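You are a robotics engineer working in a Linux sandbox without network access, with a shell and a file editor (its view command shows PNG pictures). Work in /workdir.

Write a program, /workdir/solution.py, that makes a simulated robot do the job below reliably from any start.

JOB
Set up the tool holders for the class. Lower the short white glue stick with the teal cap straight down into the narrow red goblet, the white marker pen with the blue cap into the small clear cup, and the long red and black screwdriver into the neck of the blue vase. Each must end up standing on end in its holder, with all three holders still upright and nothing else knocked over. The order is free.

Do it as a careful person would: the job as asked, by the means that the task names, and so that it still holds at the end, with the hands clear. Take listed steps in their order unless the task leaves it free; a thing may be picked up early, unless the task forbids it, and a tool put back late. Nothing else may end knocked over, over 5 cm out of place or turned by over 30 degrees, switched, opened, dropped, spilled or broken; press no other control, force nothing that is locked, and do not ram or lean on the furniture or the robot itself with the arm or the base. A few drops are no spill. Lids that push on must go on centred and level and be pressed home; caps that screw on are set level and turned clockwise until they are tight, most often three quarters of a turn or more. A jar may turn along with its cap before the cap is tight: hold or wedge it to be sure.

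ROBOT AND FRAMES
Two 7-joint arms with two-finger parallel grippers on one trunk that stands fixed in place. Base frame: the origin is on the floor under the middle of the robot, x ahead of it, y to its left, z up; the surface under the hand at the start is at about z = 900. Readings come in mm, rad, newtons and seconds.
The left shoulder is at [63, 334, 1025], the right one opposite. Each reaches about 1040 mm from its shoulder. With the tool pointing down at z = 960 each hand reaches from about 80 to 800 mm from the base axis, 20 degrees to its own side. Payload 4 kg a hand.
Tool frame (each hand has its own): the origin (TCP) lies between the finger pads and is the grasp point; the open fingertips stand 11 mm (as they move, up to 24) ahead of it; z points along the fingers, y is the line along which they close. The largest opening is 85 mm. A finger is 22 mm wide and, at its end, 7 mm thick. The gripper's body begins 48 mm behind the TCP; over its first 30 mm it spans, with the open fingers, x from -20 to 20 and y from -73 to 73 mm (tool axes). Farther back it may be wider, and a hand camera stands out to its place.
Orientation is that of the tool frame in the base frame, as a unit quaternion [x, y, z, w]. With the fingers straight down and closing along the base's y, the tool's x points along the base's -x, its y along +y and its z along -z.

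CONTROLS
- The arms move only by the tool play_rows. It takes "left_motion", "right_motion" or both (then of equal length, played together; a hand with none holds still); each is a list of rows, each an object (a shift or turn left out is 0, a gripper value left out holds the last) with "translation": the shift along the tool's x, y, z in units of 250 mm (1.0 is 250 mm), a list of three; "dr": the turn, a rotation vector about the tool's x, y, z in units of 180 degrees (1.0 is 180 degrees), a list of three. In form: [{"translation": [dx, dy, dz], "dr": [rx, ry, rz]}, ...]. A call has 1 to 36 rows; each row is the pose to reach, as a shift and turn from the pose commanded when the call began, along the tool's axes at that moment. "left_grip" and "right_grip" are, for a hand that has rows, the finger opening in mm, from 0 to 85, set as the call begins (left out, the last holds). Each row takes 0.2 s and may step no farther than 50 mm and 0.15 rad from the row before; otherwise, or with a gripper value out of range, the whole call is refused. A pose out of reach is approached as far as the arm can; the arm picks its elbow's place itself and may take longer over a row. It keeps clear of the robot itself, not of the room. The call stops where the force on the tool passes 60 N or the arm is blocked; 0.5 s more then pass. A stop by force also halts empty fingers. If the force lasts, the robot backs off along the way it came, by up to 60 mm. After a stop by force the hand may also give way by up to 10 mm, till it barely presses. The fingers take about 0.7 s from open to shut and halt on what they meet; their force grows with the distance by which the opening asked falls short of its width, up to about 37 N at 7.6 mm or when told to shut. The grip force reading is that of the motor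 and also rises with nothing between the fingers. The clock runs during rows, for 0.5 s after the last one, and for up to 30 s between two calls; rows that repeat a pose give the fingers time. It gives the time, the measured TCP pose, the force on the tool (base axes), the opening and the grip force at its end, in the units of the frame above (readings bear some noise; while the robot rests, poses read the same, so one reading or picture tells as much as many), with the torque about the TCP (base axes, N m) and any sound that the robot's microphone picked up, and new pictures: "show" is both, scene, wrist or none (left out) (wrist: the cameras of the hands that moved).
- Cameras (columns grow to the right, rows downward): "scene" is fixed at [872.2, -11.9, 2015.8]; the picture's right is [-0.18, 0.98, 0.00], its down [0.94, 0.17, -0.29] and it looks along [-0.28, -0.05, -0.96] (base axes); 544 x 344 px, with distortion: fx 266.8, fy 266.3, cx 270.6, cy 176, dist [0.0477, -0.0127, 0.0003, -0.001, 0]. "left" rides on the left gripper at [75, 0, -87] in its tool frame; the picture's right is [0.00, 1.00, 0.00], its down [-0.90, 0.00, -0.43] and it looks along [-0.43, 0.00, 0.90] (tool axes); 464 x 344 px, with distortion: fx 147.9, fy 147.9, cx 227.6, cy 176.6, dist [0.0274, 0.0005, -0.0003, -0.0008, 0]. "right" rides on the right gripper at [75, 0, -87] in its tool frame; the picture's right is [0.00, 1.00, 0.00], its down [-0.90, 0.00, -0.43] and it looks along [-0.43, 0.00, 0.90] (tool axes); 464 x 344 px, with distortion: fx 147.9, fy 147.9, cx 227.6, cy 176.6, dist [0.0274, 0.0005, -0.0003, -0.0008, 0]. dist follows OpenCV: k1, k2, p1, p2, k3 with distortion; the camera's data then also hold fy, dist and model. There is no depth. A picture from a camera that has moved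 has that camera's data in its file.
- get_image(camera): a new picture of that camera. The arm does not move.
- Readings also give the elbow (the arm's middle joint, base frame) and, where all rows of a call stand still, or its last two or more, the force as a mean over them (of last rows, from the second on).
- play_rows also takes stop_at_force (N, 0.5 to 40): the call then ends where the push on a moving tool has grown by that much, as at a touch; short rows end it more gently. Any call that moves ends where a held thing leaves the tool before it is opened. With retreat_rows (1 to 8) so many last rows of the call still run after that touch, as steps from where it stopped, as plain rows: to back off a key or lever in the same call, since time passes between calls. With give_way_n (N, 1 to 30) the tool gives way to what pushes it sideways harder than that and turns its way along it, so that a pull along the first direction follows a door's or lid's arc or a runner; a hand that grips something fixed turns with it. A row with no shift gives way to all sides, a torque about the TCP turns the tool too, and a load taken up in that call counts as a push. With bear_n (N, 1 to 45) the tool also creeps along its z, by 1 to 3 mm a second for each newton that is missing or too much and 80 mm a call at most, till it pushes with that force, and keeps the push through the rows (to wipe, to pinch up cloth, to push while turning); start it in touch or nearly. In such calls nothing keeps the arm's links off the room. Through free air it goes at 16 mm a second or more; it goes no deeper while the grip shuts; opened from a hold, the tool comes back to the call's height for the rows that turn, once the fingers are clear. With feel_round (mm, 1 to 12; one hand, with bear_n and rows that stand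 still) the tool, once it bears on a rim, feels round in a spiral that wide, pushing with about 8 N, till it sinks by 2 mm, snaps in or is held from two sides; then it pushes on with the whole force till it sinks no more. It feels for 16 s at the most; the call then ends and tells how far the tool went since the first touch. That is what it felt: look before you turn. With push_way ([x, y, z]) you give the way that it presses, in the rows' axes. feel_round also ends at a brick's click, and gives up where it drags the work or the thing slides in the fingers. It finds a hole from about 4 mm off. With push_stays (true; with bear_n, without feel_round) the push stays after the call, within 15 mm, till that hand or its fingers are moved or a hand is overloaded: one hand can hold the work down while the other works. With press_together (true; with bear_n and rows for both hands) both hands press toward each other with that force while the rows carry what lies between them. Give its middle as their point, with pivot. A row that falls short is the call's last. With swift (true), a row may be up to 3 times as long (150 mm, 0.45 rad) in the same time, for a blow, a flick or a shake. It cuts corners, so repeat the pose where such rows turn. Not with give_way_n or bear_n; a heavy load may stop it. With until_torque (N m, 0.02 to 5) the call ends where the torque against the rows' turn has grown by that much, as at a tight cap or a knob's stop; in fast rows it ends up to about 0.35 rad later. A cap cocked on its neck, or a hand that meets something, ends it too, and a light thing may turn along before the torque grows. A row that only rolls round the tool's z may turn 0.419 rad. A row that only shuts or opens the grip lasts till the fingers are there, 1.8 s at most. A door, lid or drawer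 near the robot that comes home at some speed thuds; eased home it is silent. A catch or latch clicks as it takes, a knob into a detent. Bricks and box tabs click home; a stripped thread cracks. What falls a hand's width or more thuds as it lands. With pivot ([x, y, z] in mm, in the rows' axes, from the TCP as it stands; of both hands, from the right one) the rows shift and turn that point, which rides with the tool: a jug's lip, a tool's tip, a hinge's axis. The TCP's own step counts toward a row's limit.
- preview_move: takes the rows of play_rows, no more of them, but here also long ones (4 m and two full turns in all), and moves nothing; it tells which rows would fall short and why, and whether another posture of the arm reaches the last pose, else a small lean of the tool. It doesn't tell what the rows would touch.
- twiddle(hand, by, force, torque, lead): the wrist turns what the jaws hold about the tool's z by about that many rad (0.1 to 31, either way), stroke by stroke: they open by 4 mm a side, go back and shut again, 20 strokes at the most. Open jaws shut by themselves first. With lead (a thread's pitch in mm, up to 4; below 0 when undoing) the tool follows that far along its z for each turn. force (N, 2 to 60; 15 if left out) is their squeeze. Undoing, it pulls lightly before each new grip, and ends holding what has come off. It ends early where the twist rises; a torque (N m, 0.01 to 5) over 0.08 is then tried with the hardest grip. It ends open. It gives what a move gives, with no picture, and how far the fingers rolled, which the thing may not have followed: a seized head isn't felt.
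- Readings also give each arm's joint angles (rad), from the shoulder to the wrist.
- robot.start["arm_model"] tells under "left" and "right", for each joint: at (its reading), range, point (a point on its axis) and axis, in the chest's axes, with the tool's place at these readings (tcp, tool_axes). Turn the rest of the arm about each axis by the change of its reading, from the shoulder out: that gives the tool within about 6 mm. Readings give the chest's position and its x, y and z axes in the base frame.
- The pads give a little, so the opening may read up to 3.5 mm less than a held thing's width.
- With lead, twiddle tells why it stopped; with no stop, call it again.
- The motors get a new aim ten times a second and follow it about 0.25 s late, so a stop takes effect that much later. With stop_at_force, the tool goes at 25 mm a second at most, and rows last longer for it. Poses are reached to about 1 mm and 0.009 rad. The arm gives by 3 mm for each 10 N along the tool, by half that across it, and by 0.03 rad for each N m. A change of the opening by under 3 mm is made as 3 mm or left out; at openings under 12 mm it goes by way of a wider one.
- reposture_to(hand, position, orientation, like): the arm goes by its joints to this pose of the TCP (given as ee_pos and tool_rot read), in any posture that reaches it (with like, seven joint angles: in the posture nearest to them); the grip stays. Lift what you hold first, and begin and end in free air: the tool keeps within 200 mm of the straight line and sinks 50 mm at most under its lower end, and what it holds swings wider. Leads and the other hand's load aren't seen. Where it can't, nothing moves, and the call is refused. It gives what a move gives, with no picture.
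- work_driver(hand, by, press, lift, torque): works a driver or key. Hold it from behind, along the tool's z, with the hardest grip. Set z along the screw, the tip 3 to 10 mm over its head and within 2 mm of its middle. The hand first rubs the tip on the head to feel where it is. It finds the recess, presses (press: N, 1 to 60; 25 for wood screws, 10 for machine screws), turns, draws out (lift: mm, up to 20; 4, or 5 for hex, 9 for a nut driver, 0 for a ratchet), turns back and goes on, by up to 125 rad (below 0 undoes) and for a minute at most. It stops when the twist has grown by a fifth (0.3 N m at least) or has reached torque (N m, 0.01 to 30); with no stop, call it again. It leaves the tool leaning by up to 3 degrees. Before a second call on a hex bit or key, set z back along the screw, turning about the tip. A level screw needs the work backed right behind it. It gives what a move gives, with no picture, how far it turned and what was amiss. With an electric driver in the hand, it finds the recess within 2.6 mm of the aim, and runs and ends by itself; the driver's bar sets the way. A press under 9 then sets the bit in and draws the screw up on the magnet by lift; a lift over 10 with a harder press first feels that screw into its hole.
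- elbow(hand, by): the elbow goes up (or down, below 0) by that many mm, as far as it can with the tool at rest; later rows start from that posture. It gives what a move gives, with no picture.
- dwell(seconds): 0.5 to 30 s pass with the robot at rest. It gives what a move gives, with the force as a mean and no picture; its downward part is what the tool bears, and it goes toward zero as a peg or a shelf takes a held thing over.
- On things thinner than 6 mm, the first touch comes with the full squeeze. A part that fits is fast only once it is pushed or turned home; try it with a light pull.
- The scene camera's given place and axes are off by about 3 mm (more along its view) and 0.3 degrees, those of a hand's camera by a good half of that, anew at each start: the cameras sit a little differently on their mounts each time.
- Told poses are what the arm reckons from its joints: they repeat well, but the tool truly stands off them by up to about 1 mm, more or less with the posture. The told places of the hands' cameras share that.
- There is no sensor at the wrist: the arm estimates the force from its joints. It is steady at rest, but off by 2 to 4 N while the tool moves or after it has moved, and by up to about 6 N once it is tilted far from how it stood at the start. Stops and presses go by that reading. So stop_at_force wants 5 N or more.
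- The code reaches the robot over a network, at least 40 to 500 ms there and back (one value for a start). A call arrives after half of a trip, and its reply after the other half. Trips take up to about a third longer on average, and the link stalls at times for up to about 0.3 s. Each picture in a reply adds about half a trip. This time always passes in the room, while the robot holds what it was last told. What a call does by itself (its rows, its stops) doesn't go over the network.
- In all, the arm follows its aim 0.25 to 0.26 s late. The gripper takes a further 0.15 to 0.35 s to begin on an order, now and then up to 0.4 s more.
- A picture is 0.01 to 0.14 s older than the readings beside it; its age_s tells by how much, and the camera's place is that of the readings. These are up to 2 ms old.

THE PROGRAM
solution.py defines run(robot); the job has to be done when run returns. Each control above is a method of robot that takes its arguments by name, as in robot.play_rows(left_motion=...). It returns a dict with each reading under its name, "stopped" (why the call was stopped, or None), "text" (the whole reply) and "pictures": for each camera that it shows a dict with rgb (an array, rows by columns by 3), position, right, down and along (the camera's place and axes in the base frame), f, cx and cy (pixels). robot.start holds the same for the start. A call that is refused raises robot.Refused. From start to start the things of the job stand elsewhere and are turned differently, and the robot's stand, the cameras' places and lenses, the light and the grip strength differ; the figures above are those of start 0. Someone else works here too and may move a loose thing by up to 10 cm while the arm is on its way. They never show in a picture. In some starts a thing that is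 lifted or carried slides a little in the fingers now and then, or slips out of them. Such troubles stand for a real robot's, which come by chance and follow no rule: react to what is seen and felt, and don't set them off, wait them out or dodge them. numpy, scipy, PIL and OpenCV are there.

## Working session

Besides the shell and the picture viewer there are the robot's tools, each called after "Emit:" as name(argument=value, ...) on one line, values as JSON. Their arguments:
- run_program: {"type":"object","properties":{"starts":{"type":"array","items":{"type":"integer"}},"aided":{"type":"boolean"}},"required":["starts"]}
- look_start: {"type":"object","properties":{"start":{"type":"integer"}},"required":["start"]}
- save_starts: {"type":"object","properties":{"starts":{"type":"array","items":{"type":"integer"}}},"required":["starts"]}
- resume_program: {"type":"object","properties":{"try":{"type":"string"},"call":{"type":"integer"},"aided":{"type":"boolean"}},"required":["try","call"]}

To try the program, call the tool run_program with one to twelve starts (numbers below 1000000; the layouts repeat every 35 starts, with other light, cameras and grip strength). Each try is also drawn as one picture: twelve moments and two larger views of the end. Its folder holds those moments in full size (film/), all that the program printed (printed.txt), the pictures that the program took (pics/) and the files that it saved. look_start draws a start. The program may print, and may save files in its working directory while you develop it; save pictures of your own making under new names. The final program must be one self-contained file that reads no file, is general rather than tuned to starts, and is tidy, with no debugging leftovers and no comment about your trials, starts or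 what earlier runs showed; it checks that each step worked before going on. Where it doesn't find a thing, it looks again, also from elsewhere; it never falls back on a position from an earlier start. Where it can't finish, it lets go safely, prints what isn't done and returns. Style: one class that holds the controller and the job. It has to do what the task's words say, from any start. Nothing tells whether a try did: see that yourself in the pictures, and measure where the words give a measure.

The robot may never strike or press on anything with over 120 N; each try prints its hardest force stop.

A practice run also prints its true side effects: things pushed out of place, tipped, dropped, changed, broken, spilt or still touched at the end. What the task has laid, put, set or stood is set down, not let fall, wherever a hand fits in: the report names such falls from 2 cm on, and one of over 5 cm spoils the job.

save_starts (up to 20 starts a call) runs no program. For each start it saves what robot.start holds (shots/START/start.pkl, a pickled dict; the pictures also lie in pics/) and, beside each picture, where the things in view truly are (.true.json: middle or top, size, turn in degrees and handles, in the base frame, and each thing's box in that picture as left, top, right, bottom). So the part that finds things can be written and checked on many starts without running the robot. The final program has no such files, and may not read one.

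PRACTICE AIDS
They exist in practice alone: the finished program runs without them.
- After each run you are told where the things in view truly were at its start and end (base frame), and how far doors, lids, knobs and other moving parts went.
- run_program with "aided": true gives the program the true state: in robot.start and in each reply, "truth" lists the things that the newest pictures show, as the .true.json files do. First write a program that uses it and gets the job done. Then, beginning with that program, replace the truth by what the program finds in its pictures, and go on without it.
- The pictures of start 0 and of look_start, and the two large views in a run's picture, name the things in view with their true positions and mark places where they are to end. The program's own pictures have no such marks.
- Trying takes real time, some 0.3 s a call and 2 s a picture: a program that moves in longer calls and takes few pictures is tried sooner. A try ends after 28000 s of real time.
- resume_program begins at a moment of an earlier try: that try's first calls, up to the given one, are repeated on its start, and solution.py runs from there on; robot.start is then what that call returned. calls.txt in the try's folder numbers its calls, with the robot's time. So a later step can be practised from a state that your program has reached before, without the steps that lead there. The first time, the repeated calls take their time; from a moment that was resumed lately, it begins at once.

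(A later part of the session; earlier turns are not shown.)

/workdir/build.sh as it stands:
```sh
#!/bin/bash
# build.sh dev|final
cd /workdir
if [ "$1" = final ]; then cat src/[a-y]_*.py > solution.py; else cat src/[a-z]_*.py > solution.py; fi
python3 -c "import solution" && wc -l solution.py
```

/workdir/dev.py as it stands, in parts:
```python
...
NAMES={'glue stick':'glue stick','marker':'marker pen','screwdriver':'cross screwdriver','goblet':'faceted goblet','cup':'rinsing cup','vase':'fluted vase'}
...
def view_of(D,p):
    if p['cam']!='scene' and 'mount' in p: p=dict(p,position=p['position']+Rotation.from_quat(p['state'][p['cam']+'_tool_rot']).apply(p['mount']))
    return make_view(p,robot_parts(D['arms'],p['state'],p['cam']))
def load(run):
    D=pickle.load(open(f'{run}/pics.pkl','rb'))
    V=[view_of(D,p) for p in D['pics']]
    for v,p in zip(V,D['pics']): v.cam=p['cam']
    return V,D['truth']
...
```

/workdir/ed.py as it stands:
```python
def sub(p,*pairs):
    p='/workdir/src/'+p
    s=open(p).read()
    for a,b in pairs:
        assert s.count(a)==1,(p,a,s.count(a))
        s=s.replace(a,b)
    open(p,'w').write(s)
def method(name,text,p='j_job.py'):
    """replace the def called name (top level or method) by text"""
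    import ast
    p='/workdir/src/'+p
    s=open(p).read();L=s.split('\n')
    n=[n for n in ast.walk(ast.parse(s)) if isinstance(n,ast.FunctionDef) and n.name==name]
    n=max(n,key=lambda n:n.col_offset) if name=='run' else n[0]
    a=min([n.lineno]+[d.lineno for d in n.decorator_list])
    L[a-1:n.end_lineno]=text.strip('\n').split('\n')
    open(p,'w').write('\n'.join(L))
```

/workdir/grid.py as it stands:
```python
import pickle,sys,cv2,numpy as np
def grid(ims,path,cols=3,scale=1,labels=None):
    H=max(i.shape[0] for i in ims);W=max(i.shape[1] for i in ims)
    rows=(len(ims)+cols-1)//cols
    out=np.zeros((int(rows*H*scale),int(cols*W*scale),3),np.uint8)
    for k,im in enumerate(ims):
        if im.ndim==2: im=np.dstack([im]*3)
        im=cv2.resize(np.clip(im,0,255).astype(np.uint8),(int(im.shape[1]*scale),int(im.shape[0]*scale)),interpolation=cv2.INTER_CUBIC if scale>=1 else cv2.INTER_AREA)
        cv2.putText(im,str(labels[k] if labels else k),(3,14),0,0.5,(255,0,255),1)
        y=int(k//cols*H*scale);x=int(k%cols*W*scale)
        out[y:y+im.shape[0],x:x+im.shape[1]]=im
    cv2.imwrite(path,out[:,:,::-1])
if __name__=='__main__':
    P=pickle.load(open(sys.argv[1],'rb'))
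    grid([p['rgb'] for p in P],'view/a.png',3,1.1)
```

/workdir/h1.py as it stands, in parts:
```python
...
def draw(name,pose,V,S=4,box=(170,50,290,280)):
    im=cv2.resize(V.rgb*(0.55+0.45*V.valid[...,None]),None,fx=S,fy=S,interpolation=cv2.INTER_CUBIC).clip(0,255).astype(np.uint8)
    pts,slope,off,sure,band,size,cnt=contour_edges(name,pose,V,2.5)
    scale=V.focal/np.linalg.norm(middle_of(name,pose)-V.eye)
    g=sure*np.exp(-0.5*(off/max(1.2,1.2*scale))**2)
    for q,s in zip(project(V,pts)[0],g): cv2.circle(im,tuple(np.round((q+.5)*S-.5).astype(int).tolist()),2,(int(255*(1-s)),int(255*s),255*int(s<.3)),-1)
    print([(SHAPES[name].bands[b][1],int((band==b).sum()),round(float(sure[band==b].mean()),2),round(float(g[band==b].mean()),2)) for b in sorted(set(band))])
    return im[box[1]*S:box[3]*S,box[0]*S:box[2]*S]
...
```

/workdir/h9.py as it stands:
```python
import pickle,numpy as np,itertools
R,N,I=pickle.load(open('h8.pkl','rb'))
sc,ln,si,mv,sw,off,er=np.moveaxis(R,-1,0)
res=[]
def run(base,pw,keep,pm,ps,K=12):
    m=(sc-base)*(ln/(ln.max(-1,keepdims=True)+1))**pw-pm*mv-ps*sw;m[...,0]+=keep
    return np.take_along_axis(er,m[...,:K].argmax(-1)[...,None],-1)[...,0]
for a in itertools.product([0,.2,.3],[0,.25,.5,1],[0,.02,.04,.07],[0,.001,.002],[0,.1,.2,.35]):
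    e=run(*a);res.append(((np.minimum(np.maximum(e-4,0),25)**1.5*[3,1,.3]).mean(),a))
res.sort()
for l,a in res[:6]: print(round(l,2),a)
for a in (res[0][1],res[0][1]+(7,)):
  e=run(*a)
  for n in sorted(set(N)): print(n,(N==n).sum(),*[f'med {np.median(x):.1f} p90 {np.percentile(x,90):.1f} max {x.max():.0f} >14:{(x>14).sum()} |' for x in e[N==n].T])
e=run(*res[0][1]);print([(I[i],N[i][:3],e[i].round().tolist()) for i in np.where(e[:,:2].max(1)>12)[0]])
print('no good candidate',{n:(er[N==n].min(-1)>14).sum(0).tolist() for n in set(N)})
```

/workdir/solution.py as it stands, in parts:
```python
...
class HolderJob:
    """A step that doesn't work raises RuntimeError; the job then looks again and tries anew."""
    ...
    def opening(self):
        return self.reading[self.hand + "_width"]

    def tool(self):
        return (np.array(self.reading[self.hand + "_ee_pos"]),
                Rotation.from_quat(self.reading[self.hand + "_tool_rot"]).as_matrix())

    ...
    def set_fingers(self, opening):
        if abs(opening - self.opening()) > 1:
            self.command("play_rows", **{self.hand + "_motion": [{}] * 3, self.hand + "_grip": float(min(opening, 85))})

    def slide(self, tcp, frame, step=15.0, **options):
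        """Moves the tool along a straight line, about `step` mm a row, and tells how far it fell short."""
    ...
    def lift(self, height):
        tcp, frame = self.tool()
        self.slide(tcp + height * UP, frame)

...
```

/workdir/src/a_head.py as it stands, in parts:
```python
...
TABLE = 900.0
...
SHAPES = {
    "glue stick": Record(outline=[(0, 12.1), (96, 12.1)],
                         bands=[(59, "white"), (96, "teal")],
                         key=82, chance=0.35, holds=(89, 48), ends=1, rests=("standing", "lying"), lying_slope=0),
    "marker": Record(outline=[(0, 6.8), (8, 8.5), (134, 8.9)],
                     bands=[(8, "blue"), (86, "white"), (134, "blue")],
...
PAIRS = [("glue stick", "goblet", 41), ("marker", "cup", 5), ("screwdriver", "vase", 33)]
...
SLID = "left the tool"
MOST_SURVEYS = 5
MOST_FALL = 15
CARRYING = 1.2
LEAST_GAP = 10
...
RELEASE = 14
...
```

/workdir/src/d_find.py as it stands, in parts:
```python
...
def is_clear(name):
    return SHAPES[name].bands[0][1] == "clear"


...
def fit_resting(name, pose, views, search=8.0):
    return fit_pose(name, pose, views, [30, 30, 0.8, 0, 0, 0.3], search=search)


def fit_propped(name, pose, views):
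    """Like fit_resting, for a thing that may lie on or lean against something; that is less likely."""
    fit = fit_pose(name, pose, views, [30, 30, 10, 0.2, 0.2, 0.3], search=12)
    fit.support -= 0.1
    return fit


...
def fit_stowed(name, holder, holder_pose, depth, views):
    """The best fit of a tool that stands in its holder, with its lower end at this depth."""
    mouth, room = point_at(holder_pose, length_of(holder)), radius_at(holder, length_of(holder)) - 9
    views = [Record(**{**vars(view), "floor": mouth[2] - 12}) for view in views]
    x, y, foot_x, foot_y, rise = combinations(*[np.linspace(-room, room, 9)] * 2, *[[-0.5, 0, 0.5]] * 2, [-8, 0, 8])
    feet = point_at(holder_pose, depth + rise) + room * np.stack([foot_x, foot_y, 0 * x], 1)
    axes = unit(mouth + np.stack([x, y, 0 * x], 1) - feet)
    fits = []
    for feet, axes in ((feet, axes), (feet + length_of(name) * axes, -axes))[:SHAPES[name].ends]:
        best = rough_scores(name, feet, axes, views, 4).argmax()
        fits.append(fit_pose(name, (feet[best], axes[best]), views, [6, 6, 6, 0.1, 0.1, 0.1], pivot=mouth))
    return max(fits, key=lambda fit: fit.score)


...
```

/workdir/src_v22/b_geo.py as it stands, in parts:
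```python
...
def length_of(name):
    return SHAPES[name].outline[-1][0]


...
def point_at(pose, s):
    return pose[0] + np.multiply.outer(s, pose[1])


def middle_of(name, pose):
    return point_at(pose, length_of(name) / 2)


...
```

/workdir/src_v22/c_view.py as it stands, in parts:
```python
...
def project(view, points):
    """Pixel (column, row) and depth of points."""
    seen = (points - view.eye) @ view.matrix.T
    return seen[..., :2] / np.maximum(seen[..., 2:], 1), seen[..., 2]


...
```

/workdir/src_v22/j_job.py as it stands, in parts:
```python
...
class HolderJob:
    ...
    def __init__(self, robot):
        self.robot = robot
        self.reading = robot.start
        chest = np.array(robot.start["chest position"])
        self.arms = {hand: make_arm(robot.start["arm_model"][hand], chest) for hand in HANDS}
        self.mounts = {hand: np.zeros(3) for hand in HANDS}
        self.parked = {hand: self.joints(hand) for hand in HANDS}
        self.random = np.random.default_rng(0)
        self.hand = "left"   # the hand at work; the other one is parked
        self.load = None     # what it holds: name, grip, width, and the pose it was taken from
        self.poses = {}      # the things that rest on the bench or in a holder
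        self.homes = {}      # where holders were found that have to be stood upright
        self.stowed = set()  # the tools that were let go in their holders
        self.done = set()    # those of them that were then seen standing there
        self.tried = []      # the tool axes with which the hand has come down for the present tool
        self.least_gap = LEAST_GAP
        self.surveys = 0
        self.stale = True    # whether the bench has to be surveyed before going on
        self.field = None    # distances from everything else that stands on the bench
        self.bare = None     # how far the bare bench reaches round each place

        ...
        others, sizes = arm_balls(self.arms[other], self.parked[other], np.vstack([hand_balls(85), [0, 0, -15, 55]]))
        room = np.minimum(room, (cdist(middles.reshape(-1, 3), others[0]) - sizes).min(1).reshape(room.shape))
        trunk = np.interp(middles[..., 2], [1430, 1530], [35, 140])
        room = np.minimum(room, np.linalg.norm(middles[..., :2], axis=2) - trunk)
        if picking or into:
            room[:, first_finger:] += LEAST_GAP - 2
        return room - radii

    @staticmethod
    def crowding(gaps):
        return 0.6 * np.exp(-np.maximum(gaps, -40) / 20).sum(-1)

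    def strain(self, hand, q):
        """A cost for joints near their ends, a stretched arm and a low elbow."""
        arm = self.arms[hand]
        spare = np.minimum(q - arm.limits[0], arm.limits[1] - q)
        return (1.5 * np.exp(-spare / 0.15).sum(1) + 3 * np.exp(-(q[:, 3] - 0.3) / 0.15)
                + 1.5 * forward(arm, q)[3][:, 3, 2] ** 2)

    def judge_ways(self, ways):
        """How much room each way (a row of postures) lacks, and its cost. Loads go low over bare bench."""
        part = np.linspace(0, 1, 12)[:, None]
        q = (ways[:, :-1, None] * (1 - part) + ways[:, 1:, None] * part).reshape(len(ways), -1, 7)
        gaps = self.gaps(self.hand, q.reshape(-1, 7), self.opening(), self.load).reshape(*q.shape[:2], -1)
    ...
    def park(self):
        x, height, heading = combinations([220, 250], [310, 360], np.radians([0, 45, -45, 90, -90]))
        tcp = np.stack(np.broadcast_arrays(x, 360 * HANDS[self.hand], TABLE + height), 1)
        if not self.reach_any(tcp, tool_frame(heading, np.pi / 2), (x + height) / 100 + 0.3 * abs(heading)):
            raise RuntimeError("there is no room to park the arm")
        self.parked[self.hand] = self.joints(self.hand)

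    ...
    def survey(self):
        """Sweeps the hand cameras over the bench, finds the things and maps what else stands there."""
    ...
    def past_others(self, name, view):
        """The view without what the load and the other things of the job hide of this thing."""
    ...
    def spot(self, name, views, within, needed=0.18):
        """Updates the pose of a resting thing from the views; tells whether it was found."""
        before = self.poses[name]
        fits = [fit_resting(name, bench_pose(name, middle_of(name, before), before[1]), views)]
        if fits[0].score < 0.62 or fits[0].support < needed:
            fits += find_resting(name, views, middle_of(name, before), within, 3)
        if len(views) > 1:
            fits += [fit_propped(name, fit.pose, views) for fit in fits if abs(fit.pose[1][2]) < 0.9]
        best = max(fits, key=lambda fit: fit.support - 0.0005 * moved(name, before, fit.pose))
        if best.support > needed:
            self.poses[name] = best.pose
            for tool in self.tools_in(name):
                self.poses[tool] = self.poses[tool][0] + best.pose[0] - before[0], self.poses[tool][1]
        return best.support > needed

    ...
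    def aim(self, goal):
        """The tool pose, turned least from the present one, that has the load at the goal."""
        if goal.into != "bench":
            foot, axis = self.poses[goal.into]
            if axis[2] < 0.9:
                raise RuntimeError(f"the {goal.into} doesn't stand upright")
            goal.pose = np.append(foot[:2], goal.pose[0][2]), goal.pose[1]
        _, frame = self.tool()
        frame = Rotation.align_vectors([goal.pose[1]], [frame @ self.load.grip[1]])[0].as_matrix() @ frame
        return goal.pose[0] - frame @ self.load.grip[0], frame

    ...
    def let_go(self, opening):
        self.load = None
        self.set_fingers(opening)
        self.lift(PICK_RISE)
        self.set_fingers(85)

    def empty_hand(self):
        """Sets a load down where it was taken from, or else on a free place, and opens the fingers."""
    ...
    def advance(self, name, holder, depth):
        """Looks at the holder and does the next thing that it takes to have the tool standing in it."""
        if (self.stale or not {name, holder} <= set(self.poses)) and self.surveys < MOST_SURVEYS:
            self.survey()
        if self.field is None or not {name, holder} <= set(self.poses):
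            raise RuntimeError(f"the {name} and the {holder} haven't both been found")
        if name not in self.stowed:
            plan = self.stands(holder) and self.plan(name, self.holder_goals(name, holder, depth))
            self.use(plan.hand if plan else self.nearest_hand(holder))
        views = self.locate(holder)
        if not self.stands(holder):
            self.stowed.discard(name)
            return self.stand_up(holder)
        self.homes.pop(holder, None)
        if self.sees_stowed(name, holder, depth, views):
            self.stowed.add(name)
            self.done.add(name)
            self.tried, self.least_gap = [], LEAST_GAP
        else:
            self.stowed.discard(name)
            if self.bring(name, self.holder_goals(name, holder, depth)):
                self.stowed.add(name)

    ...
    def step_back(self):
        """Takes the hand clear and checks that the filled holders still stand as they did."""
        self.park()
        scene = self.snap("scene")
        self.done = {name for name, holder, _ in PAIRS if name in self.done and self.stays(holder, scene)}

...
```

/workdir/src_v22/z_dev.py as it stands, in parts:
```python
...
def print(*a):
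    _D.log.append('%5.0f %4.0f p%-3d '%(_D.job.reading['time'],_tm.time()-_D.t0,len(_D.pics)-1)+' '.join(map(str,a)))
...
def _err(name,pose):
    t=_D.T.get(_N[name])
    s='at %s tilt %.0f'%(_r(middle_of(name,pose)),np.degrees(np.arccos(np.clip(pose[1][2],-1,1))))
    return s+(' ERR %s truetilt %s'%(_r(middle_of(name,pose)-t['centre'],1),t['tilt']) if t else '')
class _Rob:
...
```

```bash
cd /workdir && grep -v -E "stays .* True|spot .* True|  slide|find |stowedfit" runs/016_start26/log.txt | cut -c1-5,12- | sed 's/truetilt/tt/; s/, /,/g; s/  */ /g' | cut -c1-130 | awk 'NR>2' | uniq -f2 | head -120
```

```text
 150p26 plan goblet None
 162p28 plan goblet right hold 60 h35 p43 x0.4 bench [724,-11,926] cost 17.3
 213p30 grip 43.2 41.0
 213p30 !! play_rows stopped in row 7 (right hand): the held thing left the tool; the comma [] [1.2,0.6,0.8] 30.5
 216p30 grip 0.0 32.7
 221p30 Setback: the goblet slipped out of the fingers
 224p31 stays goblet False 0.03/1.0 at [916,-27,929] tilt 87 ERR [65.1,138.9,0.0] tt 88 moved 2.3
 224p31 spot goblet False 1 0.03/1.0 0.19/0.8 0.15/0.8 0.15/1.0 at [917,-28,929] tilt 87 ERR [66.0,137.9,0.0] tt 88
 231p33 plan goblet None
 242p35 plan goblet right hold 60 h9 p57 x0.4 bench [667,65,926] cost 13.2
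 280p36 stays glue stick False 0.10/0.2 at [789,-25,949] tilt 0 ERR [0.0,0.7,1.2] tt 0 moved 2.9
 280p36 spot glue stick False 1 0.10/0.2 at [786,-25,949] tilt 0 ERR [-2.7,1.4,1.2] tt 0
 289p37 grip 46.1 40.7
 291p38 held 0.64/0.61 at [851,-165,1000] tilt 89 ERR [0.5,0.5,0.9] tt 88 moved 2.1 w 46.1
 291p38 carry [[758,-164,1009],[704,-129,1009],[666,-77,1008],[660,9,1008]] dq 1.6
 300p39 held 0.67/0.57 at [667,0,1000] tilt 86 ERR [0.3,0.9,0.2] tt 85 moved 4.7 w 43.9
 304p41 held 0.66/0.59 at [668,4,983] tilt 87 ERR [1.1,-0.1,0.8] tt 86 moved 1.2 w 43.9
 314p41 advanced glue stick False
 331p44 plan goblet right hold 110 h90 p52 x-0.6 bench [882,-26,900] cost 7.1
 347p46 plan goblet right hold 110 h89 p52 x-0.6 bench [882,-26,900] cost 7.2
 369p48 grip 62.9 40.6
 369p48 !! play_rows stopped in row 6 (right hand): the held thing left the tool; the comma [] [0.6,-0.2,0.0] 23.5
 373p48 grip 0.0 33.5
 377p48 Setback: the goblet slipped out of the fingers
 390p51 plan goblet right hold 110 h86 p62 x-0.5 bench [891,-24,900] cost 7.9
 423p55 grip 62.9 40.3
 425p56 held 0.13/0.75 at [669,-7,999] tilt 91 ERR [-2.6,3.6,21.7] tt 74 moved 4.2 w 62.9
 425p56 carry [[727,17,1121],[798,29,1146],[880,-24,1086]] dq 1.0
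 432p57 held 0.14/0.75 at [892,-22,1034] tilt 1 ERR [-19.8,1.4,-0.4] tt 14 moved 3.8 w 62.9
 434p59 held 0.10/0.72 at [888,-24,1013] tilt 1 ERR [-23.8,-0.8,-4.7] tt 14 moved 3.8 w 62.9
 445p59 advanced glue stick False
 445p59 plan glue stick right hold 89 h60 p30 x-0.9 goblet [891,-24,941] cost 5.4
 450p60 stays goblet False 0.14/1.0 at [891,-23,966] tilt 1 ERR [-45.0,-4.6,1.4] tt 12 moved 1.4
 450p60 spot goblet False 1 0.15/1.0 0.56/1.0 0.49/1.0 0.55/1.0 at [891,-24,966] tilt 1 ERR [-45.0,-6.0,1.4] tt 12
 456p61 plan goblet right hold 110 h24 p30 x0.9 bench [891,-24,900] cost 5.6
 466p62 spot goblet False 1 0.52/1.0 0.52/1.0 0.53/1.0 0.43/1.0 at [942,-12,962] tilt 0 ERR [5.5,5.9,-3.3] tt 12
 472p63 plan goblet right hold 110 h24 p30 x0.9 bench [891,-24,900] cost 5.5
 488p65 grip 62.4 40.7
 490p66 held 0.85/0.77 at [946,-12,1034] tilt 0 ERR [-0.4,0.2,0.6] tt 1 moved 6.2 w 62.9
 490p66 carry [[914,-24,1086],[897,-30,1085],[879,-35,1084]] dq 0.8
 495p67 held 0.87/0.77 at [891,-24,1030] tilt 0 ERR [-0.1,0.1,0.3] tt 0 moved 0.6 w 62.9
 497p69 held 0.86/0.77 at [890,-24,1015] tilt 0 ERR [-1.1,0.1,-0.5] tt 1 moved 0.5 w 62.9
 507p69 advanced glue stick False
 507p69 plan glue stick right hold 89 h-12 p30 x-0.9 goblet [891,-24,941] cost 5.3
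 513p70 spot goblet False 1 0.51/1.0 0.51/1.0 0.49/1.0 0.48/1.0 at [891,-24,966] tilt 0 ERR [8.2,5.3,1.8] tt 8
 519p71 plan glue stick right hold 89 h-12 p30 x-0.9 goblet [887,-25,941] cost 5.2
 531p73 plan glue stick right hold 89 h-12 p30 x-0.9 goblet [887,-25,941] cost 4.9
 545p75 grip 24.7 40.4
 547p76 held 0.65/0.76 at [790,-28,1019] tilt 0 ERR [0.6,-1.6,0.0] tt 0 moved 2.2 w 24.7
 547p76 carry [[811,40,1134],[843,40,1164],[875,-26,1158]] dq 0.9
 553p77 held 0.70/0.76 at [887,-24,1111] tilt 0 ERR [1.0,-1.4,0.7] tt 1 moved 0.5 w 24.7
 553p77 stays goblet False 0.51/0.5 at [883,-32,962] tilt 0 ERR [-0.2,-2.9,-1.8] tt 8 moved 8.3
 554p78 held 0.70/0.77 at [887,-24,1111] tilt 1 ERR [1.1,-1.5,0.7] tt 1 moved 0.2 w 24.7
 554p78 carry [[916,-71,1157],[916,-93,1157],[897,-103,1157],[837,-89,1158]] dq 1.4
 562p79 spot goblet False 1 0.39/1.0 0.51/1.0 0.25/1.0 0.28/1.0 at [887,-25,962] tilt 0 ERR [3.9,4.4,-1.8] tt 8
 562p79 carry [[839,-112,1148],[841,-135,1102],[844,-159,1018]] dq 0.7
 567p80 spot goblet False 2 0.40/2.0 0.40/2.0 0.33/2.0 0.32/2.0 at [887,-25,962] tilt 0 ERR [3.9,4.4,-1.8] tt 8
 567p81 spot goblet False 2 0.39/1.8 0.42/1.8 0.31/1.7 0.37/1.8 at [887,-25,962] tilt 0 ERR [3.9,4.4,-1.8] tt 8
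 567p81 carry [[751,-162,1025],[702,-117,1033],[697,-24,1042]] dq 0.8
 573p82 spot goblet False 2 0.41/2.0 0.43/2.0 0.34/2.0 0.36/1.7 at [887,-25,962] tilt 0 ERR [3.9,4.4,-1.8] tt 8
 573p83 spot goblet False 3 0.42/3.0 0.44/3.0 0.37/3.0 0.32/2.7 at [887,-25,962] tilt 0 ERR [3.9,4.4,-1.8] tt 8
 573p83 carry [[698,-44,1033],[701,-65,1033],[709,-90,1042]] dq 1.6
 582p84 carry [[743,-10,1119],[799,10,1157],[877,-32,1158]] dq 1.2
 588p85 held 0.67/0.77 at [887,-26,1111] tilt 0 ERR [1.9,-1.1,0.7] tt 0 moved 1.3 w 24.7
 588p85 stays goblet False 0.63/0.4 at [882,-34,963] tilt 0 ERR [-0.9,-4.6,-1.1] tt 8 moved 9.8
 590p86 held 0.66/0.77 at [887,-26,1111] tilt 0 ERR [1.6,-1.1,0.9] tt 0 moved 0.3 w 24.7
 590p86 carry [[839,-13,1152],[808,-9,1157]] dq 1.1
 596p87 carry [[792,8,1148],[776,25,1101],[760,42,1017]] dq 0.7
 601p88 spot goblet False 2 0.46/2.0 0.46/2.0 0.36/2.0 0.23/1.7 at [880,-34,961] tilt 0 ERR [-3.3,-4.8,-2.5] tt 8
 601p89 spot goblet False 2 0.44/2.0 0.44/2.0 0.42/2.0 0.25/1.6 at [880,-34,961] tilt 0 ERR [-3.3,-4.8,-2.5] tt 8
 601p89 carry [[687,-17,1025],[679,-82,1033],[735,-157,1041]] dq 0.8
 608p90 carry [[730,-110,1028],[714,-71,1018],[688,-43,1014]] dq 1.5
 616p91 carry [[730,21,1084],[775,36,1126],[823,28,1156],[874,-27,1158]] dq 1.6
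 624p92 held 0.69/0.77 at [886,-25,1111] tilt 0 ERR [1.0,-1.3,0.7] tt 0 moved 0.6 w 24.7
 624p92 stays goblet False 0.61/0.5 at [881,-34,963] tilt 0 ERR [-1.8,-4.6,-0.5] tt 8 moved 8.8
 626p93 held 0.68/0.77 at [886,-25,1111] tilt 0 ERR [0.9,-1.2,0.1] tt 0 moved 0.1 w 24.7
 626p93 carry [[833,28,1157],[799,34,1128],[769,18,1087],[745,-45,1018]] dq 1.8
 635p94 spot goblet False 1 0.44/1.0 0.44/1.0 0.37/1.0 0.51/1.0 at [885,-26,963] tilt 0 ERR [2.2,3.3,-0.9] tt 8
 635p94 carry [[707,-108,1018],[725,-139,1018],[799,-137,1018]] dq 0.7
 641p95 spot goblet False 2 0.42/2.0 0.42/2.0 0.35/2.0 0.38/1.8 at [885,-26,963] tilt 0 ERR [2.2,3.3,-0.9] tt 8
 641p96 spot goblet False 2 0.46/1.6 0.46/1.6 0.32/1.5 0.35/1.2 at [885,-26,963] tilt 0 ERR [2.2,3.3,-0.9] tt 8
 641p96 carry [[736,-99,1080],[721,-57,1115],[729,-13,1137],[784,35,1132]] dq 1.4
 650p97 spot goblet False 2 0.45/2.0 0.45/2.0 0.41/1.7 0.34/2.0 at [885,-26,963] tilt 0 ERR [2.2,3.3,-0.9] tt 8
 650p98 spot goblet False 3 0.45/3.0 0.45/3.0 0.36/3.0 0.34/2.7 at [885,-26,963] tilt 0 ERR [2.2,3.3,-0.9] tt 8
 650p98 carry [[734,-21,1138],[745,-56,1146],[819,-70,1153]] dq 0.6
 656p99 spot goblet False 2 0.40/2.0 0.47/2.0 0.40/2.0 0.41/2.0 at [885,-26,963] tilt 0 ERR [2.2,3.3,-0.9] tt 8
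 656p100 spot goblet False 4 0.43/3.7 0.43/3.7 0.38/3.8 0.33/3.6 at [885,-26,963] tilt 0 ERR [2.2,3.3,-0.9] tt 8
 656p100 carry [[757,-56,1137],[736,-69,1121],[734,-93,1105],[772,-143,1089]] dq 1.5
 665p101 carry [[807,-105,1148],[842,-67,1172],[877,-29,1158]] dq 0.4
 669p102 held 0.70/0.78 at [890,-27,1111] tilt 4 ERR [1.7,-1.2,0.2] tt 5 moved 4.6 w 24.5
 673p104 held 0.74/0.78 at [888,-27,1083] tilt 0 ERR [1.3,-0.6,0.2] tt 1 moved 1.6 w 24.5
 673p104 stays goblet False 0.43/0.5 at [882,-33,962] tilt 0 ERR [-1.3,-4.1,-2.3] tt 8 moved 9.0
 675p105 held 0.74/0.78 at [888,-27,1111] tilt 1 ERR [1.6,-0.9,0.7] tt 1 moved 0.7 w 24.5
 675p105 carry [[872,-80,1139],[864,-105,1156]] dq 1.0
 680p106 carry [[835,-116,1143],[807,-128,1093],[779,-139,1007]] dq 0.4
 685p107 spot goblet False 2 0.47/2.0 0.47/2.0 0.41/1.9 0.38/2.0 at [879,-34,961] tilt 0 ERR [-4.2,-5.2,-2.7] tt 8
 685p108 carry [[716,-74,1046],[718,-12,1085],[786,48,1125]] dq 0.8
 691p109 carry [[848,73,1133],[879,61,1141],[895,33,1150],[880,-32,1159]] dq 1.6
 696p109 !! REFUSED reposture_to it found no way there; nothing moved [0.59,0.83,0.29,1.04,1.29,-0.1,1.48] [0.45,0.87,0.38,0.89,1.
 700p110 held 0.72/0.78 at [889,-28,1112] tilt 5 ERR [0.6,-0.7,0.8] tt 5 moved 5.0 w 24.5
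 700p110 stays goblet False 0.62/0.5 at [881,-34,963] tilt 0 ERR [-1.7,-4.7,-1.1] tt 8 moved 8.7
 702p111 held 0.72/0.78 at [888,-28,1111] tilt 5 ERR [0.2,-0.9,0.4] tt 5 moved 1.1 w 24.5
 702p111 carry [[855,-55,1158],[826,-70,1160]] dq 0.7
 706p112 spot goblet False 1 0.52/1.0 0.51/1.0 0.54/1.0 0.37/1.0 at [888,-28,962] tilt 0 ERR [4.6,1.2,-2.0] tt 8
 706p112 carry [[766,-71,1131],[741,-54,1102],[730,-30,1074],[732,0,1046],[768,47,1017]] dq 2.1
 711p112 !! REFUSED reposture_to it found no way there; nothing moved [0.48,0.49,0.32,1.62,1.42,-0.42,-0.05] [0.78,0.55,0.28,1.52,
 719p113 spot goblet False 2 0.44/2.0 0.44/2.0 0.35/2.0 0.34/2.0 at [888,-28,962] tilt 0 ERR [4.6,1.2,-2.0] tt 8
 719p114 spot goblet False 2 0.36/2.0 0.44/2.0 0.42/2.0 0.35/2.0 at [888,-28,962] tilt 0 ERR [4.6,1.2,-2.0] tt 8
 719p114 carry [[723,-8,1062],[736,-37,1107],[808,-37,1152]] dq 1.0
 726p115 spot goblet False 2 0.36/2.0 0.45/2.0 0.37/2.0 0.20/1.8 at [888,-28,962] tilt 0 ERR [4.6,1.2,-2.0] tt 8
 726p116 spot goblet False 3 0.36/2.3 0.45/2.3 0.37/2.3 0.19/2.1 at [888,-28,962] tilt 0 ERR [4.6,1.2,-2.0] tt 8
 726p116 carry [[787,-76,1152],[765,-113,1116],[743,-151,1042]] dq 0.4
 731p117 Setback: the glue stick didn't go down into its place
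 731p118 held 0.74/0.76 at [784,-152,1013] tilt 58 ERR [1.4,1.5,0.4] tt 57 moved 9.5 w 24.5
 731p118 carry [[698,-101,1049],[698,-67,1056],[719,-40,1062],[785,-29,1069]] dq 1.6
 736p118 !! reposture_to stopped (right hand): the held thing left the tool; the commanded pose [] [0.4,0.9,1.1] 0.0
 740p118 grip 0.0 32.5
 744p118 Setback: the glue stick slipped out of the fingers
 744p118 plan glue stick right hold 89 h84 p30 x-0.9 goblet [888,-21,941] cost 6.6
 752p119 stays glue stick False 0.15/1.0 at [738,-55,948] tilt 0 ERR [-12.3,4.2,0.0] tt 0 moved 10.9
```

```bash
cd /workdir && ./build.sh final >/dev/null && cat >> solution.py <<'E'


def run(robot):
    j=HolderJob(robot);T={t['name']:np.array(t['centre']) for t in robot.start['truth']}
    j.hand='left';c=T['rinsing cup'];t,f=j.tool()
    j.hand='right';t2,f2=j.tool();j.slide(np.array([300,-380,1245.]),f2);j.hand='left'
    j.slide(np.r_[c[:2],1100],f);j.slide(np.r_[c[:2],980],f,8);j.set_fingers(62)
    g=Rotation.from_rotvec([0,0,-1.0]).as_matrix()@f
    j.slide(np.r_[c[:2],984],f);j.slide(np.r_[c[:2],984],g);j.slide(np.r_[c[:2],981],g);j.set_fingers(85);j.lift(200);j.slide(np.array([300,330,1245.]),f)
    j.hand='right';v=T['fluted vase']
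    j.slide(np.r_[v[:2],1150],f2);j.slide(np.r_[v[:2],1058],f2,8);j.set_fingers(0);print(j.opening())
    j.lift(5);j.slide(np.r_[v[:2]+[0,-150],1063],f2,8);j.slide(np.r_[v[:2]+[0,-150],1059],f2);j.set_fingers(70);robot.dwell(seconds=5);j.set_fingers(0);j.lift(5)
    j.slide(np.r_[v[:2],1063],f2,8);j.slide(np.r_[v[:2],1059],f2);j.set_fingers(85);j.lift(150)
E
```

```text
(no output)
```

Emit:
run_program(starts=[3], aided=true)

```text
start 3: the program ran to its end; ended at 77 s after 24 calls; force stops 0; side effects: none; picture: runs/017_start3/film.png
truly, at the start (base frame, mm): marker pen middle [728.0, -19.0, 909.0], turned 22.0 degrees; rinsing cup middle [391.0, -45.0, 943.0], turned 179.0 degrees; glue stick middle [738.0, 89.0, 948.0], turned -96.0 degrees; faceted goblet middle [859.0, 11.0, 961.0], turned -82.0 degrees; cross screwdriver middle [410.0, -110.0, 915.0], turned 0.0 degrees; fluted vase middle [376.0, -223.0, 977.0], turned -142.0 degrees; gnome figurine middle [572.0, -155.0, 937.0], turned -105.0 degrees; owl figurine middle [568.0, -101.0, 930.0], turned -80.0 degrees; large printer power switch middle [470.0, 317.0, 926.0], slid to 0.0 (shut 0.0, open 9.0); cracked printed ball middle [538.0, 245.0, 917.0], turned 109.0 degrees; small toad figurine middle [547.0, 206.0, 909.0], turned 26.0 degrees; penguin figurine middle [569.0, -211.0, 927.0], turned -70.0 degrees; cracked beehive figurine middle [610.0, 150.0, 922.0], turned 52.0 degrees; fox figurine middle [567.0, -271.0, 925.0], turned -100.0 degrees; large printer heat button middle [432.0, 381.0, 924.0], slid to -0.0 (shut 0.0, open 2.0); toad figurine middle [614.0, 217.0, 920.0], turned -105.0 degrees
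truly, at the end (base frame, mm): marker pen middle [728.0, -19.0, 909.0], turned 22.0 degrees; rinsing cup middle [391.0, -45.0, 943.0], turned 122.0 degrees; glue stick middle [738.0, 89.0, 948.0], turned -96.0 degrees; faceted goblet middle [859.0, 11.0, 961.0], turned -82.0 degrees; cross screwdriver middle [410.0, -110.0, 915.0], turned 0.0 degrees; fluted vase middle [423.0, -307.0, 977.0], turned -143.0 degrees; gnome figurine middle [572.0, -155.0, 937.0], turned -105.0 degrees; penguin figurine middle [569.0, -211.0, 927.0], turned -70.0 degrees; large printer heat button middle [432.0, 381.0, 924.0], slid to -0.0 (shut 0.0, open 2.0); fox figurine middle [567.0, -271.0, 925.0], turned -100.0 degrees; large printer power switch middle [470.0, 317.0, 926.0], slid to 0.0 (shut 0.0, open 9.0); owl figurine middle [568.0, -101.0, 930.0], turned -80.0 degrees; chick figurine middle [572.0, -320.0, 920.0], turned -60.0 degrees; model dial middle [440.0, 526.0, 936.0], turned to 0.0 degrees (shut -45.0, open 45.0); gold build plate middle [574.0, 443.0, 982.0], turned -90.0 degrees; print bed middle [575.0, 443.0, 975.0], slid to 0.0 (shut 0.0, open 210.0)
truly, parts that move: large printer power switch slides from 0 (shut) to 9 (open) mm: 0 at the start, 0 to 0 on the way, 0 at the end; large printer heat button slides from 0 (shut) to 2 (open) mm: -0 at the start, -0 to -0 on the way, -0 at the end; model dial turns from -45 (shut) to 45 (open) degrees: 0 at the start, 0 to 0 on the way, 0 at the end; print bed slides from 0 (shut) to 210 (open) mm: 0 at the start, 0 to 0 on the way, 0 at the end
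0.0
```

```bash
cd /workdir && python3 - <<'E'
from dev import *
for r,i in(('016_start18',27),('016_start26',28)):
    D=pickle.load(open(f'runs/{r}/pics.pkl','rb'))
    a=D['pics'][i]['poses']['goblet'];b=D['pics'][-1]['poses']['goblet']
    print(r,D['truth']['faceted goblet'],D['pics'][-1]['T']['faceted goblet'])
    for s in (0,30,45,61,122): d=point_at(b,s)-point_at(a,s);print('  s',s,point_at(a,s).round(),'xy %.0f xyz %.0f'%(np.hypot(*d[:2]),np.linalg.norm(d)))
E
python3 - <<'E'
import json,glob
for s in (16,18,26):
    f=glob.glob(f'/workdir/shots/{s}/pics/*scene.true.json')[0];t=json.load(open(f))
    t=t if isinstance(t,list) else t.get('things',t)
    print(s,[x for x in t if 'goblet' in str(x) or 'goal' in str(x)])
E
```

```text
016_start18 {'name': 'faceted goblet', 'centre': [693.0, 22.0, 928.0], 'size': [66.0, 63.0, 122.0], 'yaw': 68.0, 'tilt': 87, 'foot_top_z': [894.0, 963.0]} {'name': 'faceted goblet', 'centre': [665.0, 63.0, 961.0], 'size': [66.0, 63.0, 122.0], 'yaw': 30.0, 'tilt': 0, 'foot_top_z': [900.0, 1022.0]}
  s 0 [635.  44. 926.] xy 35 xyz 44
  s 30 [663.  33. 927.] xy 31 xyz 31
  s 45 [677.  27. 928.] xy 38 xyz 42
  s 61 [692.  22. 929.] xy 50 xyz 59
  s 122 [749.  -1. 931.] xy 105 xyz 139
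016_start26 {'name': 'faceted goblet', 'centre': [918.0, -27.0, 929.0], 'size': [66.0, 63.0, 122.0], 'yaw': 66.0, 'tilt': 87, 'foot_top_z': [886.0, 971.0]} {'name': 'faceted goblet', 'centre': [883.0, -30.0, 964.0], 'size': [66.0, 63.0, 122.0], 'yaw': -25.0, 'tilt': 7, 'foot_top_z': [898.0, 1029.0]}
  s 0 [858. -16. 926.] xy 32 xyz 42
  s 30 [887. -21. 928.] xy 6 xyz 7
  s 45 [902. -23. 929.] xy 15 xyz 22
  s 61 [918. -26. 929.] xy 30 xyz 44
  s 122 [978. -35. 932.] xy 91 xyz 128
16 [{'name': 'faceted goblet', 'centre': [922.0, 160.0, 961.0], 'size': [66.0, 63.0, 122.0], 'yaw': 33.0, 'tilt': 180, 'foot_top_z': [900.0, 1022.0], 'box': [414, 224, 450, 248]}]
18 [{'name': 'faceted goblet', 'centre': [693.0, 22.0, 928.0], 'size': [66.0, 63.0, 122.0], 'yaw': 68.0, 'tilt': 87, 'foot_top_z': [894.0, 963.0], 'box': [306, 157, 356, 199]}]
26 [{'name': 'faceted goblet', 'centre': [918.0, -27.0, 929.0], 'size': [66.0, 63.0, 122.0], 'yaw': 66.0, 'tilt': 87, 'foot_top_z': [886.0, 971.0], 'box': [399, 169, 444, 198]}]
```

```bash
cd /workdir && cat > t7.py <<'E'
from h1 import *
import re,io,contextlib
ims=[];lab=[]
for run in sorted(glob.glob('runs/01[156]*')):
    D=pickle.load(open(f'{run}/pics.pkl','rb'))
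    for l in [l for l in open(f'{run}/log.txt') if 'stowedfit' in l][:14]:
        i=int(l.split()[2][1:]);p=D['pics'][i];at=np.array(eval(re.search(r'at (\[.*?\])',l)[1]))
        n,h,d=min([x for x in PAIRS if x[1] in p['poses']],key=lambda x:np.linalg.norm(p['poses'][x[1]][0][:2]-at[:2]))
        if n!='marker': continue
        W=[view_of(D,q) for q in D['pics'][i-1:i+1]];f=fit_stowed(n,h,p['poses'][h],d,W)
        if .2<f.score<.5:
            print(run,i,f.score,f.sighted,f.pose[1])
            for V in W:
                x,y=np.clip(project(V,point_at(p['poses'][h],80))[0].astype(int),60,280);V.floor=973
                ims.append(draw(n,f.pose,V,2,(x-60,y-60,x+60,y+60)));lab.append(run[5:]+':%d'%i)
grid(ims,'view/a.png',6,1,lab)
E
python3 t7.py
```

```text
runs/011_start2 70 0.33059713907893445 0.9572524662038728 [ 0.03498703  0.04520947 -0.99836467]
[('blue', 14, 0.48, 0.39), ('white', 41, 0.7, 0.43)]
[('blue', 14, 0.0, 0.0), ('white', 43, 0.54, 0.48)]
runs/011_start3 53 0.26645504772501 0.9398741375388582 [ 0.45228449 -0.20859    -0.86713837]
[('blue', 14, 0.28, 0.25), ('white', 42, 0.29, 0.25)]
[('blue', 13, 0.08, 0.08), ('white', 39, 0.47, 0.39)]
runs/011_start3 59 0.21365031693643374 0.8660714285714286 [-0.08395888  0.18659855 -0.97884212]
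[('blue', 14, 0.08, 0.06), ('white', 37, 0.2, 0.17)]
[('blue', 13, 0.3, 0.18), ('white', 36, 0.49, 0.42)]
runs/016_start12 38 0.2647493686516645 1.0356060606060606 [-0.28479684  0.04230866 -0.95765377]
[('blue', 14, 0.0, 0.0), ('white', 44, 0.0, 0.0)]
[('blue', 13, 0.3, 0.21), ('white', 48, 0.55, 0.51)]
runs/016_start9 43 0.2663188421110059 0.8703781512605042 [ 0.23875081  0.31975507 -0.91692679]
[('blue', 14, 0.21, 0.18), ('white', 39, 0.49, 0.45)]
[('blue', 13, 0.15, 0.13), ('white', 38, 0.3, 0.22)]
```

View /workdir/view/a.png

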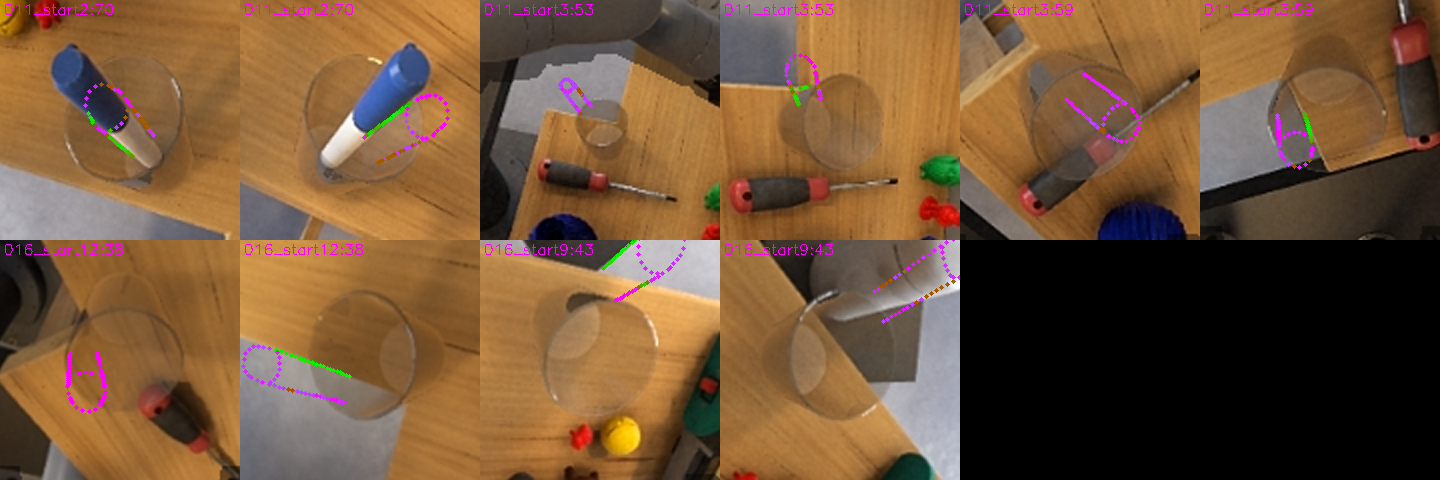

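```bash
cd /workdir && python3 - <<'E'
from ed import *
sub('d_find.py',('"floor": mouth[2] - 12})','"floor": 0 if is_clear(holder) else mouth[2] - 12})'))
sub('j_job.py',
('''            fits += [fit_propped(name, fit.pose, views) for fit in fits if abs(fit.pose[1][2]) < 0.9]
''','''            fits += [fit_propped(name, fit.pose, views) for fit in fits if not is_clear(name)]
'''),
('''            foot, axis = self.poses[goal.into]
            if axis[2] < 0.9:
                raise RuntimeError(f"the {goal.into} doesn't stand upright")
            goal.pose = np.append(foot[:2], goal.pose[0][2]), goal.pose[1]
''','''            holder = self.poses[goal.into]
            if holder[1][2] < 0.9:
                raise RuntimeError(f"the {goal.into} doesn't stand upright")
            goal.pose = np.append(point_at(holder, 0.7 * length_of(goal.into))[:2], goal.pose[0][2]), goal.pose[1]
'''))
E
export OMP_NUM_THREADS=1 OPENBLAS_NUM_THREADS=1; python3 t6.py | tail -3
cat > t8.py <<'E'
# replays spot() on pairs of locate views, against truth
from dev import *
from multiprocessing import Pool
import re
cv2.setNumThreads(1)
def one(run):
    D=pickle.load(open(f'{run}/pics.pkl','rb'));j=HolderJob(Record(start=D['start']));out=[];seen=set()
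    for l in open(f'{run}/log.txt'):
        m=re.search(r'p(\d+) +spot (.*?) (True|False) 2 ',l)
        if not m or (m[1],m[2]) in seen: continue
        seen.add((m[1],m[2]));i,n=int(m[1]),m[2];P=D['pics'][i-1:i+1];p=P[1];t=p['T'][NAMES[n]]
        if any(q['cam']=='scene' or q['T'][NAMES[n]]['centre']!=t['centre'] for q in P) or t['centre'][2]<800 or n not in p['poses']: continue
        if np.linalg.norm(middle_of(n,p['poses'][n])-t['centre'])>150 or (n in('marker','screwdriver','glue stick') and t['centre'][2]>960): continue
        j.poses=dict(p['poses']);j.hand=p['cam'];W=[]
        for q in P: j.reading=q['state'];j.load=q['load'];W.append(j.past_others(n,view_of(D,q)))
        ok=j.spot(n,W,180);ps=j.poses[n]
        tilt=np.degrees(np.arccos(np.clip(ps[1][2],-1,1)))
        out.append((n,run[5:]+':%d'%i,ok,np.linalg.norm(middle_of(n,ps)-t['centre']),abs(tilt-t['tilt']) if n not in('marker','screwdriver') else 0,fit_resting(n,ps,W).support))
    return out
with Pool(2) as p: O=sum(p.map(one,sorted(glob.glob('runs/01[56]*'))+glob.glob('runs/011_start[12]'),1),[])
for n in SHAPES:
    o=[x for x in O if x[0]==n];print(n,len(o),'err',np.percentile([x[3] for x in o],[50,90,100]).round(1),'tilt',np.percentile([x[4] for x in o],[50,90,100]).round(1),'support',np.percentile([x[5] for x in o],[0,10,50]).round(2),[(x[1],x[2],round(x[3]),round(x[4])) for x in o if not x[2] or x[3]>7 or x[4]>4][:8])
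E
time python3 t8.py
```

```text
glue stick in [0.72, 0.74, 0.75, 0.79, 0.81, 0.82, 0.84, 0.86] out [0.05, 0.05, 0.05, 0.05, 0.06]
marker in [0.4, 0.47, 0.49, 0.52, 0.54, 0.54, 0.54, 0.58, 0.59] out [0.14, 0.14, 0.15, 0.15, 0.21]
screwdriver in [0.48, 0.5, 0.5, 0.5, 0.51, 0.53, 0.53, 0.55, 0.56, 0.63] out [0.06, 0.07, 0.08, 0.09, 0.13]
glue stick 24 err [0.8 1.5 2.5] tilt [0.  0.  0.2] support [0.49 0.54 0.62] []
marker 13 err [1.6 2.8 3. ] tilt [0. 0. 0.] support [0.73 0.74 0.77] []
screwdriver 12 err [1.7 2.3 2.5] tilt [0. 0. 0.] support [0.52 0.57 0.61] []
goblet 63 err [ 1.1  1.9 12.7] tilt [0.1 0.6 2.8] support [0.2  0.48 0.59] [('016_start9:28', np.True_, 13, 0)]
cup 20 err [1.5 2.8 3.4] tilt [0. 0. 0.] support [0.38 0.41 0.48] []
vase 44 err [2.  2.8 3.5] tilt [0.  0.  1.4] support [0.43 0.46 0.64] []
real	0m23.636s
user	0m37.731s
sys	0m1.378s
```

```bash
cd /workdir && python3 - <<'E'
from ed import *
sub('a_head.py',('MOST_SURVEYS = 5\n','MOST_SURVEYS = 3\nMOST_ATTEMPTS = 10\n'))
sub('j_job.py',
('''        if (self.stale or not {name, holder} <= set(self.poses)) and self.surveys < MOST_SURVEYS:
            self.survey()
        if self.field is None or not {name, holder} <= set(self.poses):
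''','''        if self.stale or not {name, holder} <= set(self.poses):
            self.survey()
        if not {name, holder} <= set(self.poses):
'''),
('''        self.surveys = 0
''','''        self.surveys = 0     # how often the bench has been surveyed for the present tool
'''),
('''            self.done.add(name)
            self.tried, self.least_gap = [], LEAST_GAP
''','''            self.done.add(name)
'''))
method('run','''
    def stow(self, name, holder, depth):
        self.tried, self.least_gap, self.surveys = [], LEAST_GAP, 0
        for _ in range(MOST_ATTEMPTS):
            if name in self.done or self.surveys == MOST_SURVEYS:
                break
            self.attempt(self.advance, name, holder, depth)

    def give_up_load(self):
        """Lowers a load for which no place was found until it touches, and lets go."""
        tcp, frame = self.tool()
        self.slide(np.append(tcp[:2], TABLE), frame, 5, stop_at_force=8)
        self.let_go(self.opening() + RELEASE)

    def run(self):
        for _ in range(2):
            for pair in PAIRS:
                self.stow(*pair)
            self.attempt(self.step_back)
            if len(self.done) == len(PAIRS):
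                return
        if self.load:
            self.attempt(self.give_up_load)
        for name, holder, _ in PAIRS:
            if name not in self.done:
                print(f"Not done: the {name} wasn't seen standing in the {holder}")
''')
method('attempt','''
    @staticmethod
    def attempt(step, *arguments):
        try:
            step(*arguments)
        except RuntimeError as setback:
            print(f"Setback: {setback}")
''')
sub('j_job.py',
('''standing in it."""
        if self.stale''','''standing in it."""
        self.empty_hand()
        if self.stale'''),
('''as they did."""
        self.park()''','''as they did."""
        self.empty_hand()
        self.park()'''))
E
./build.sh dev; python3 -c "import solution"
```

```text
1525 solution.py
```

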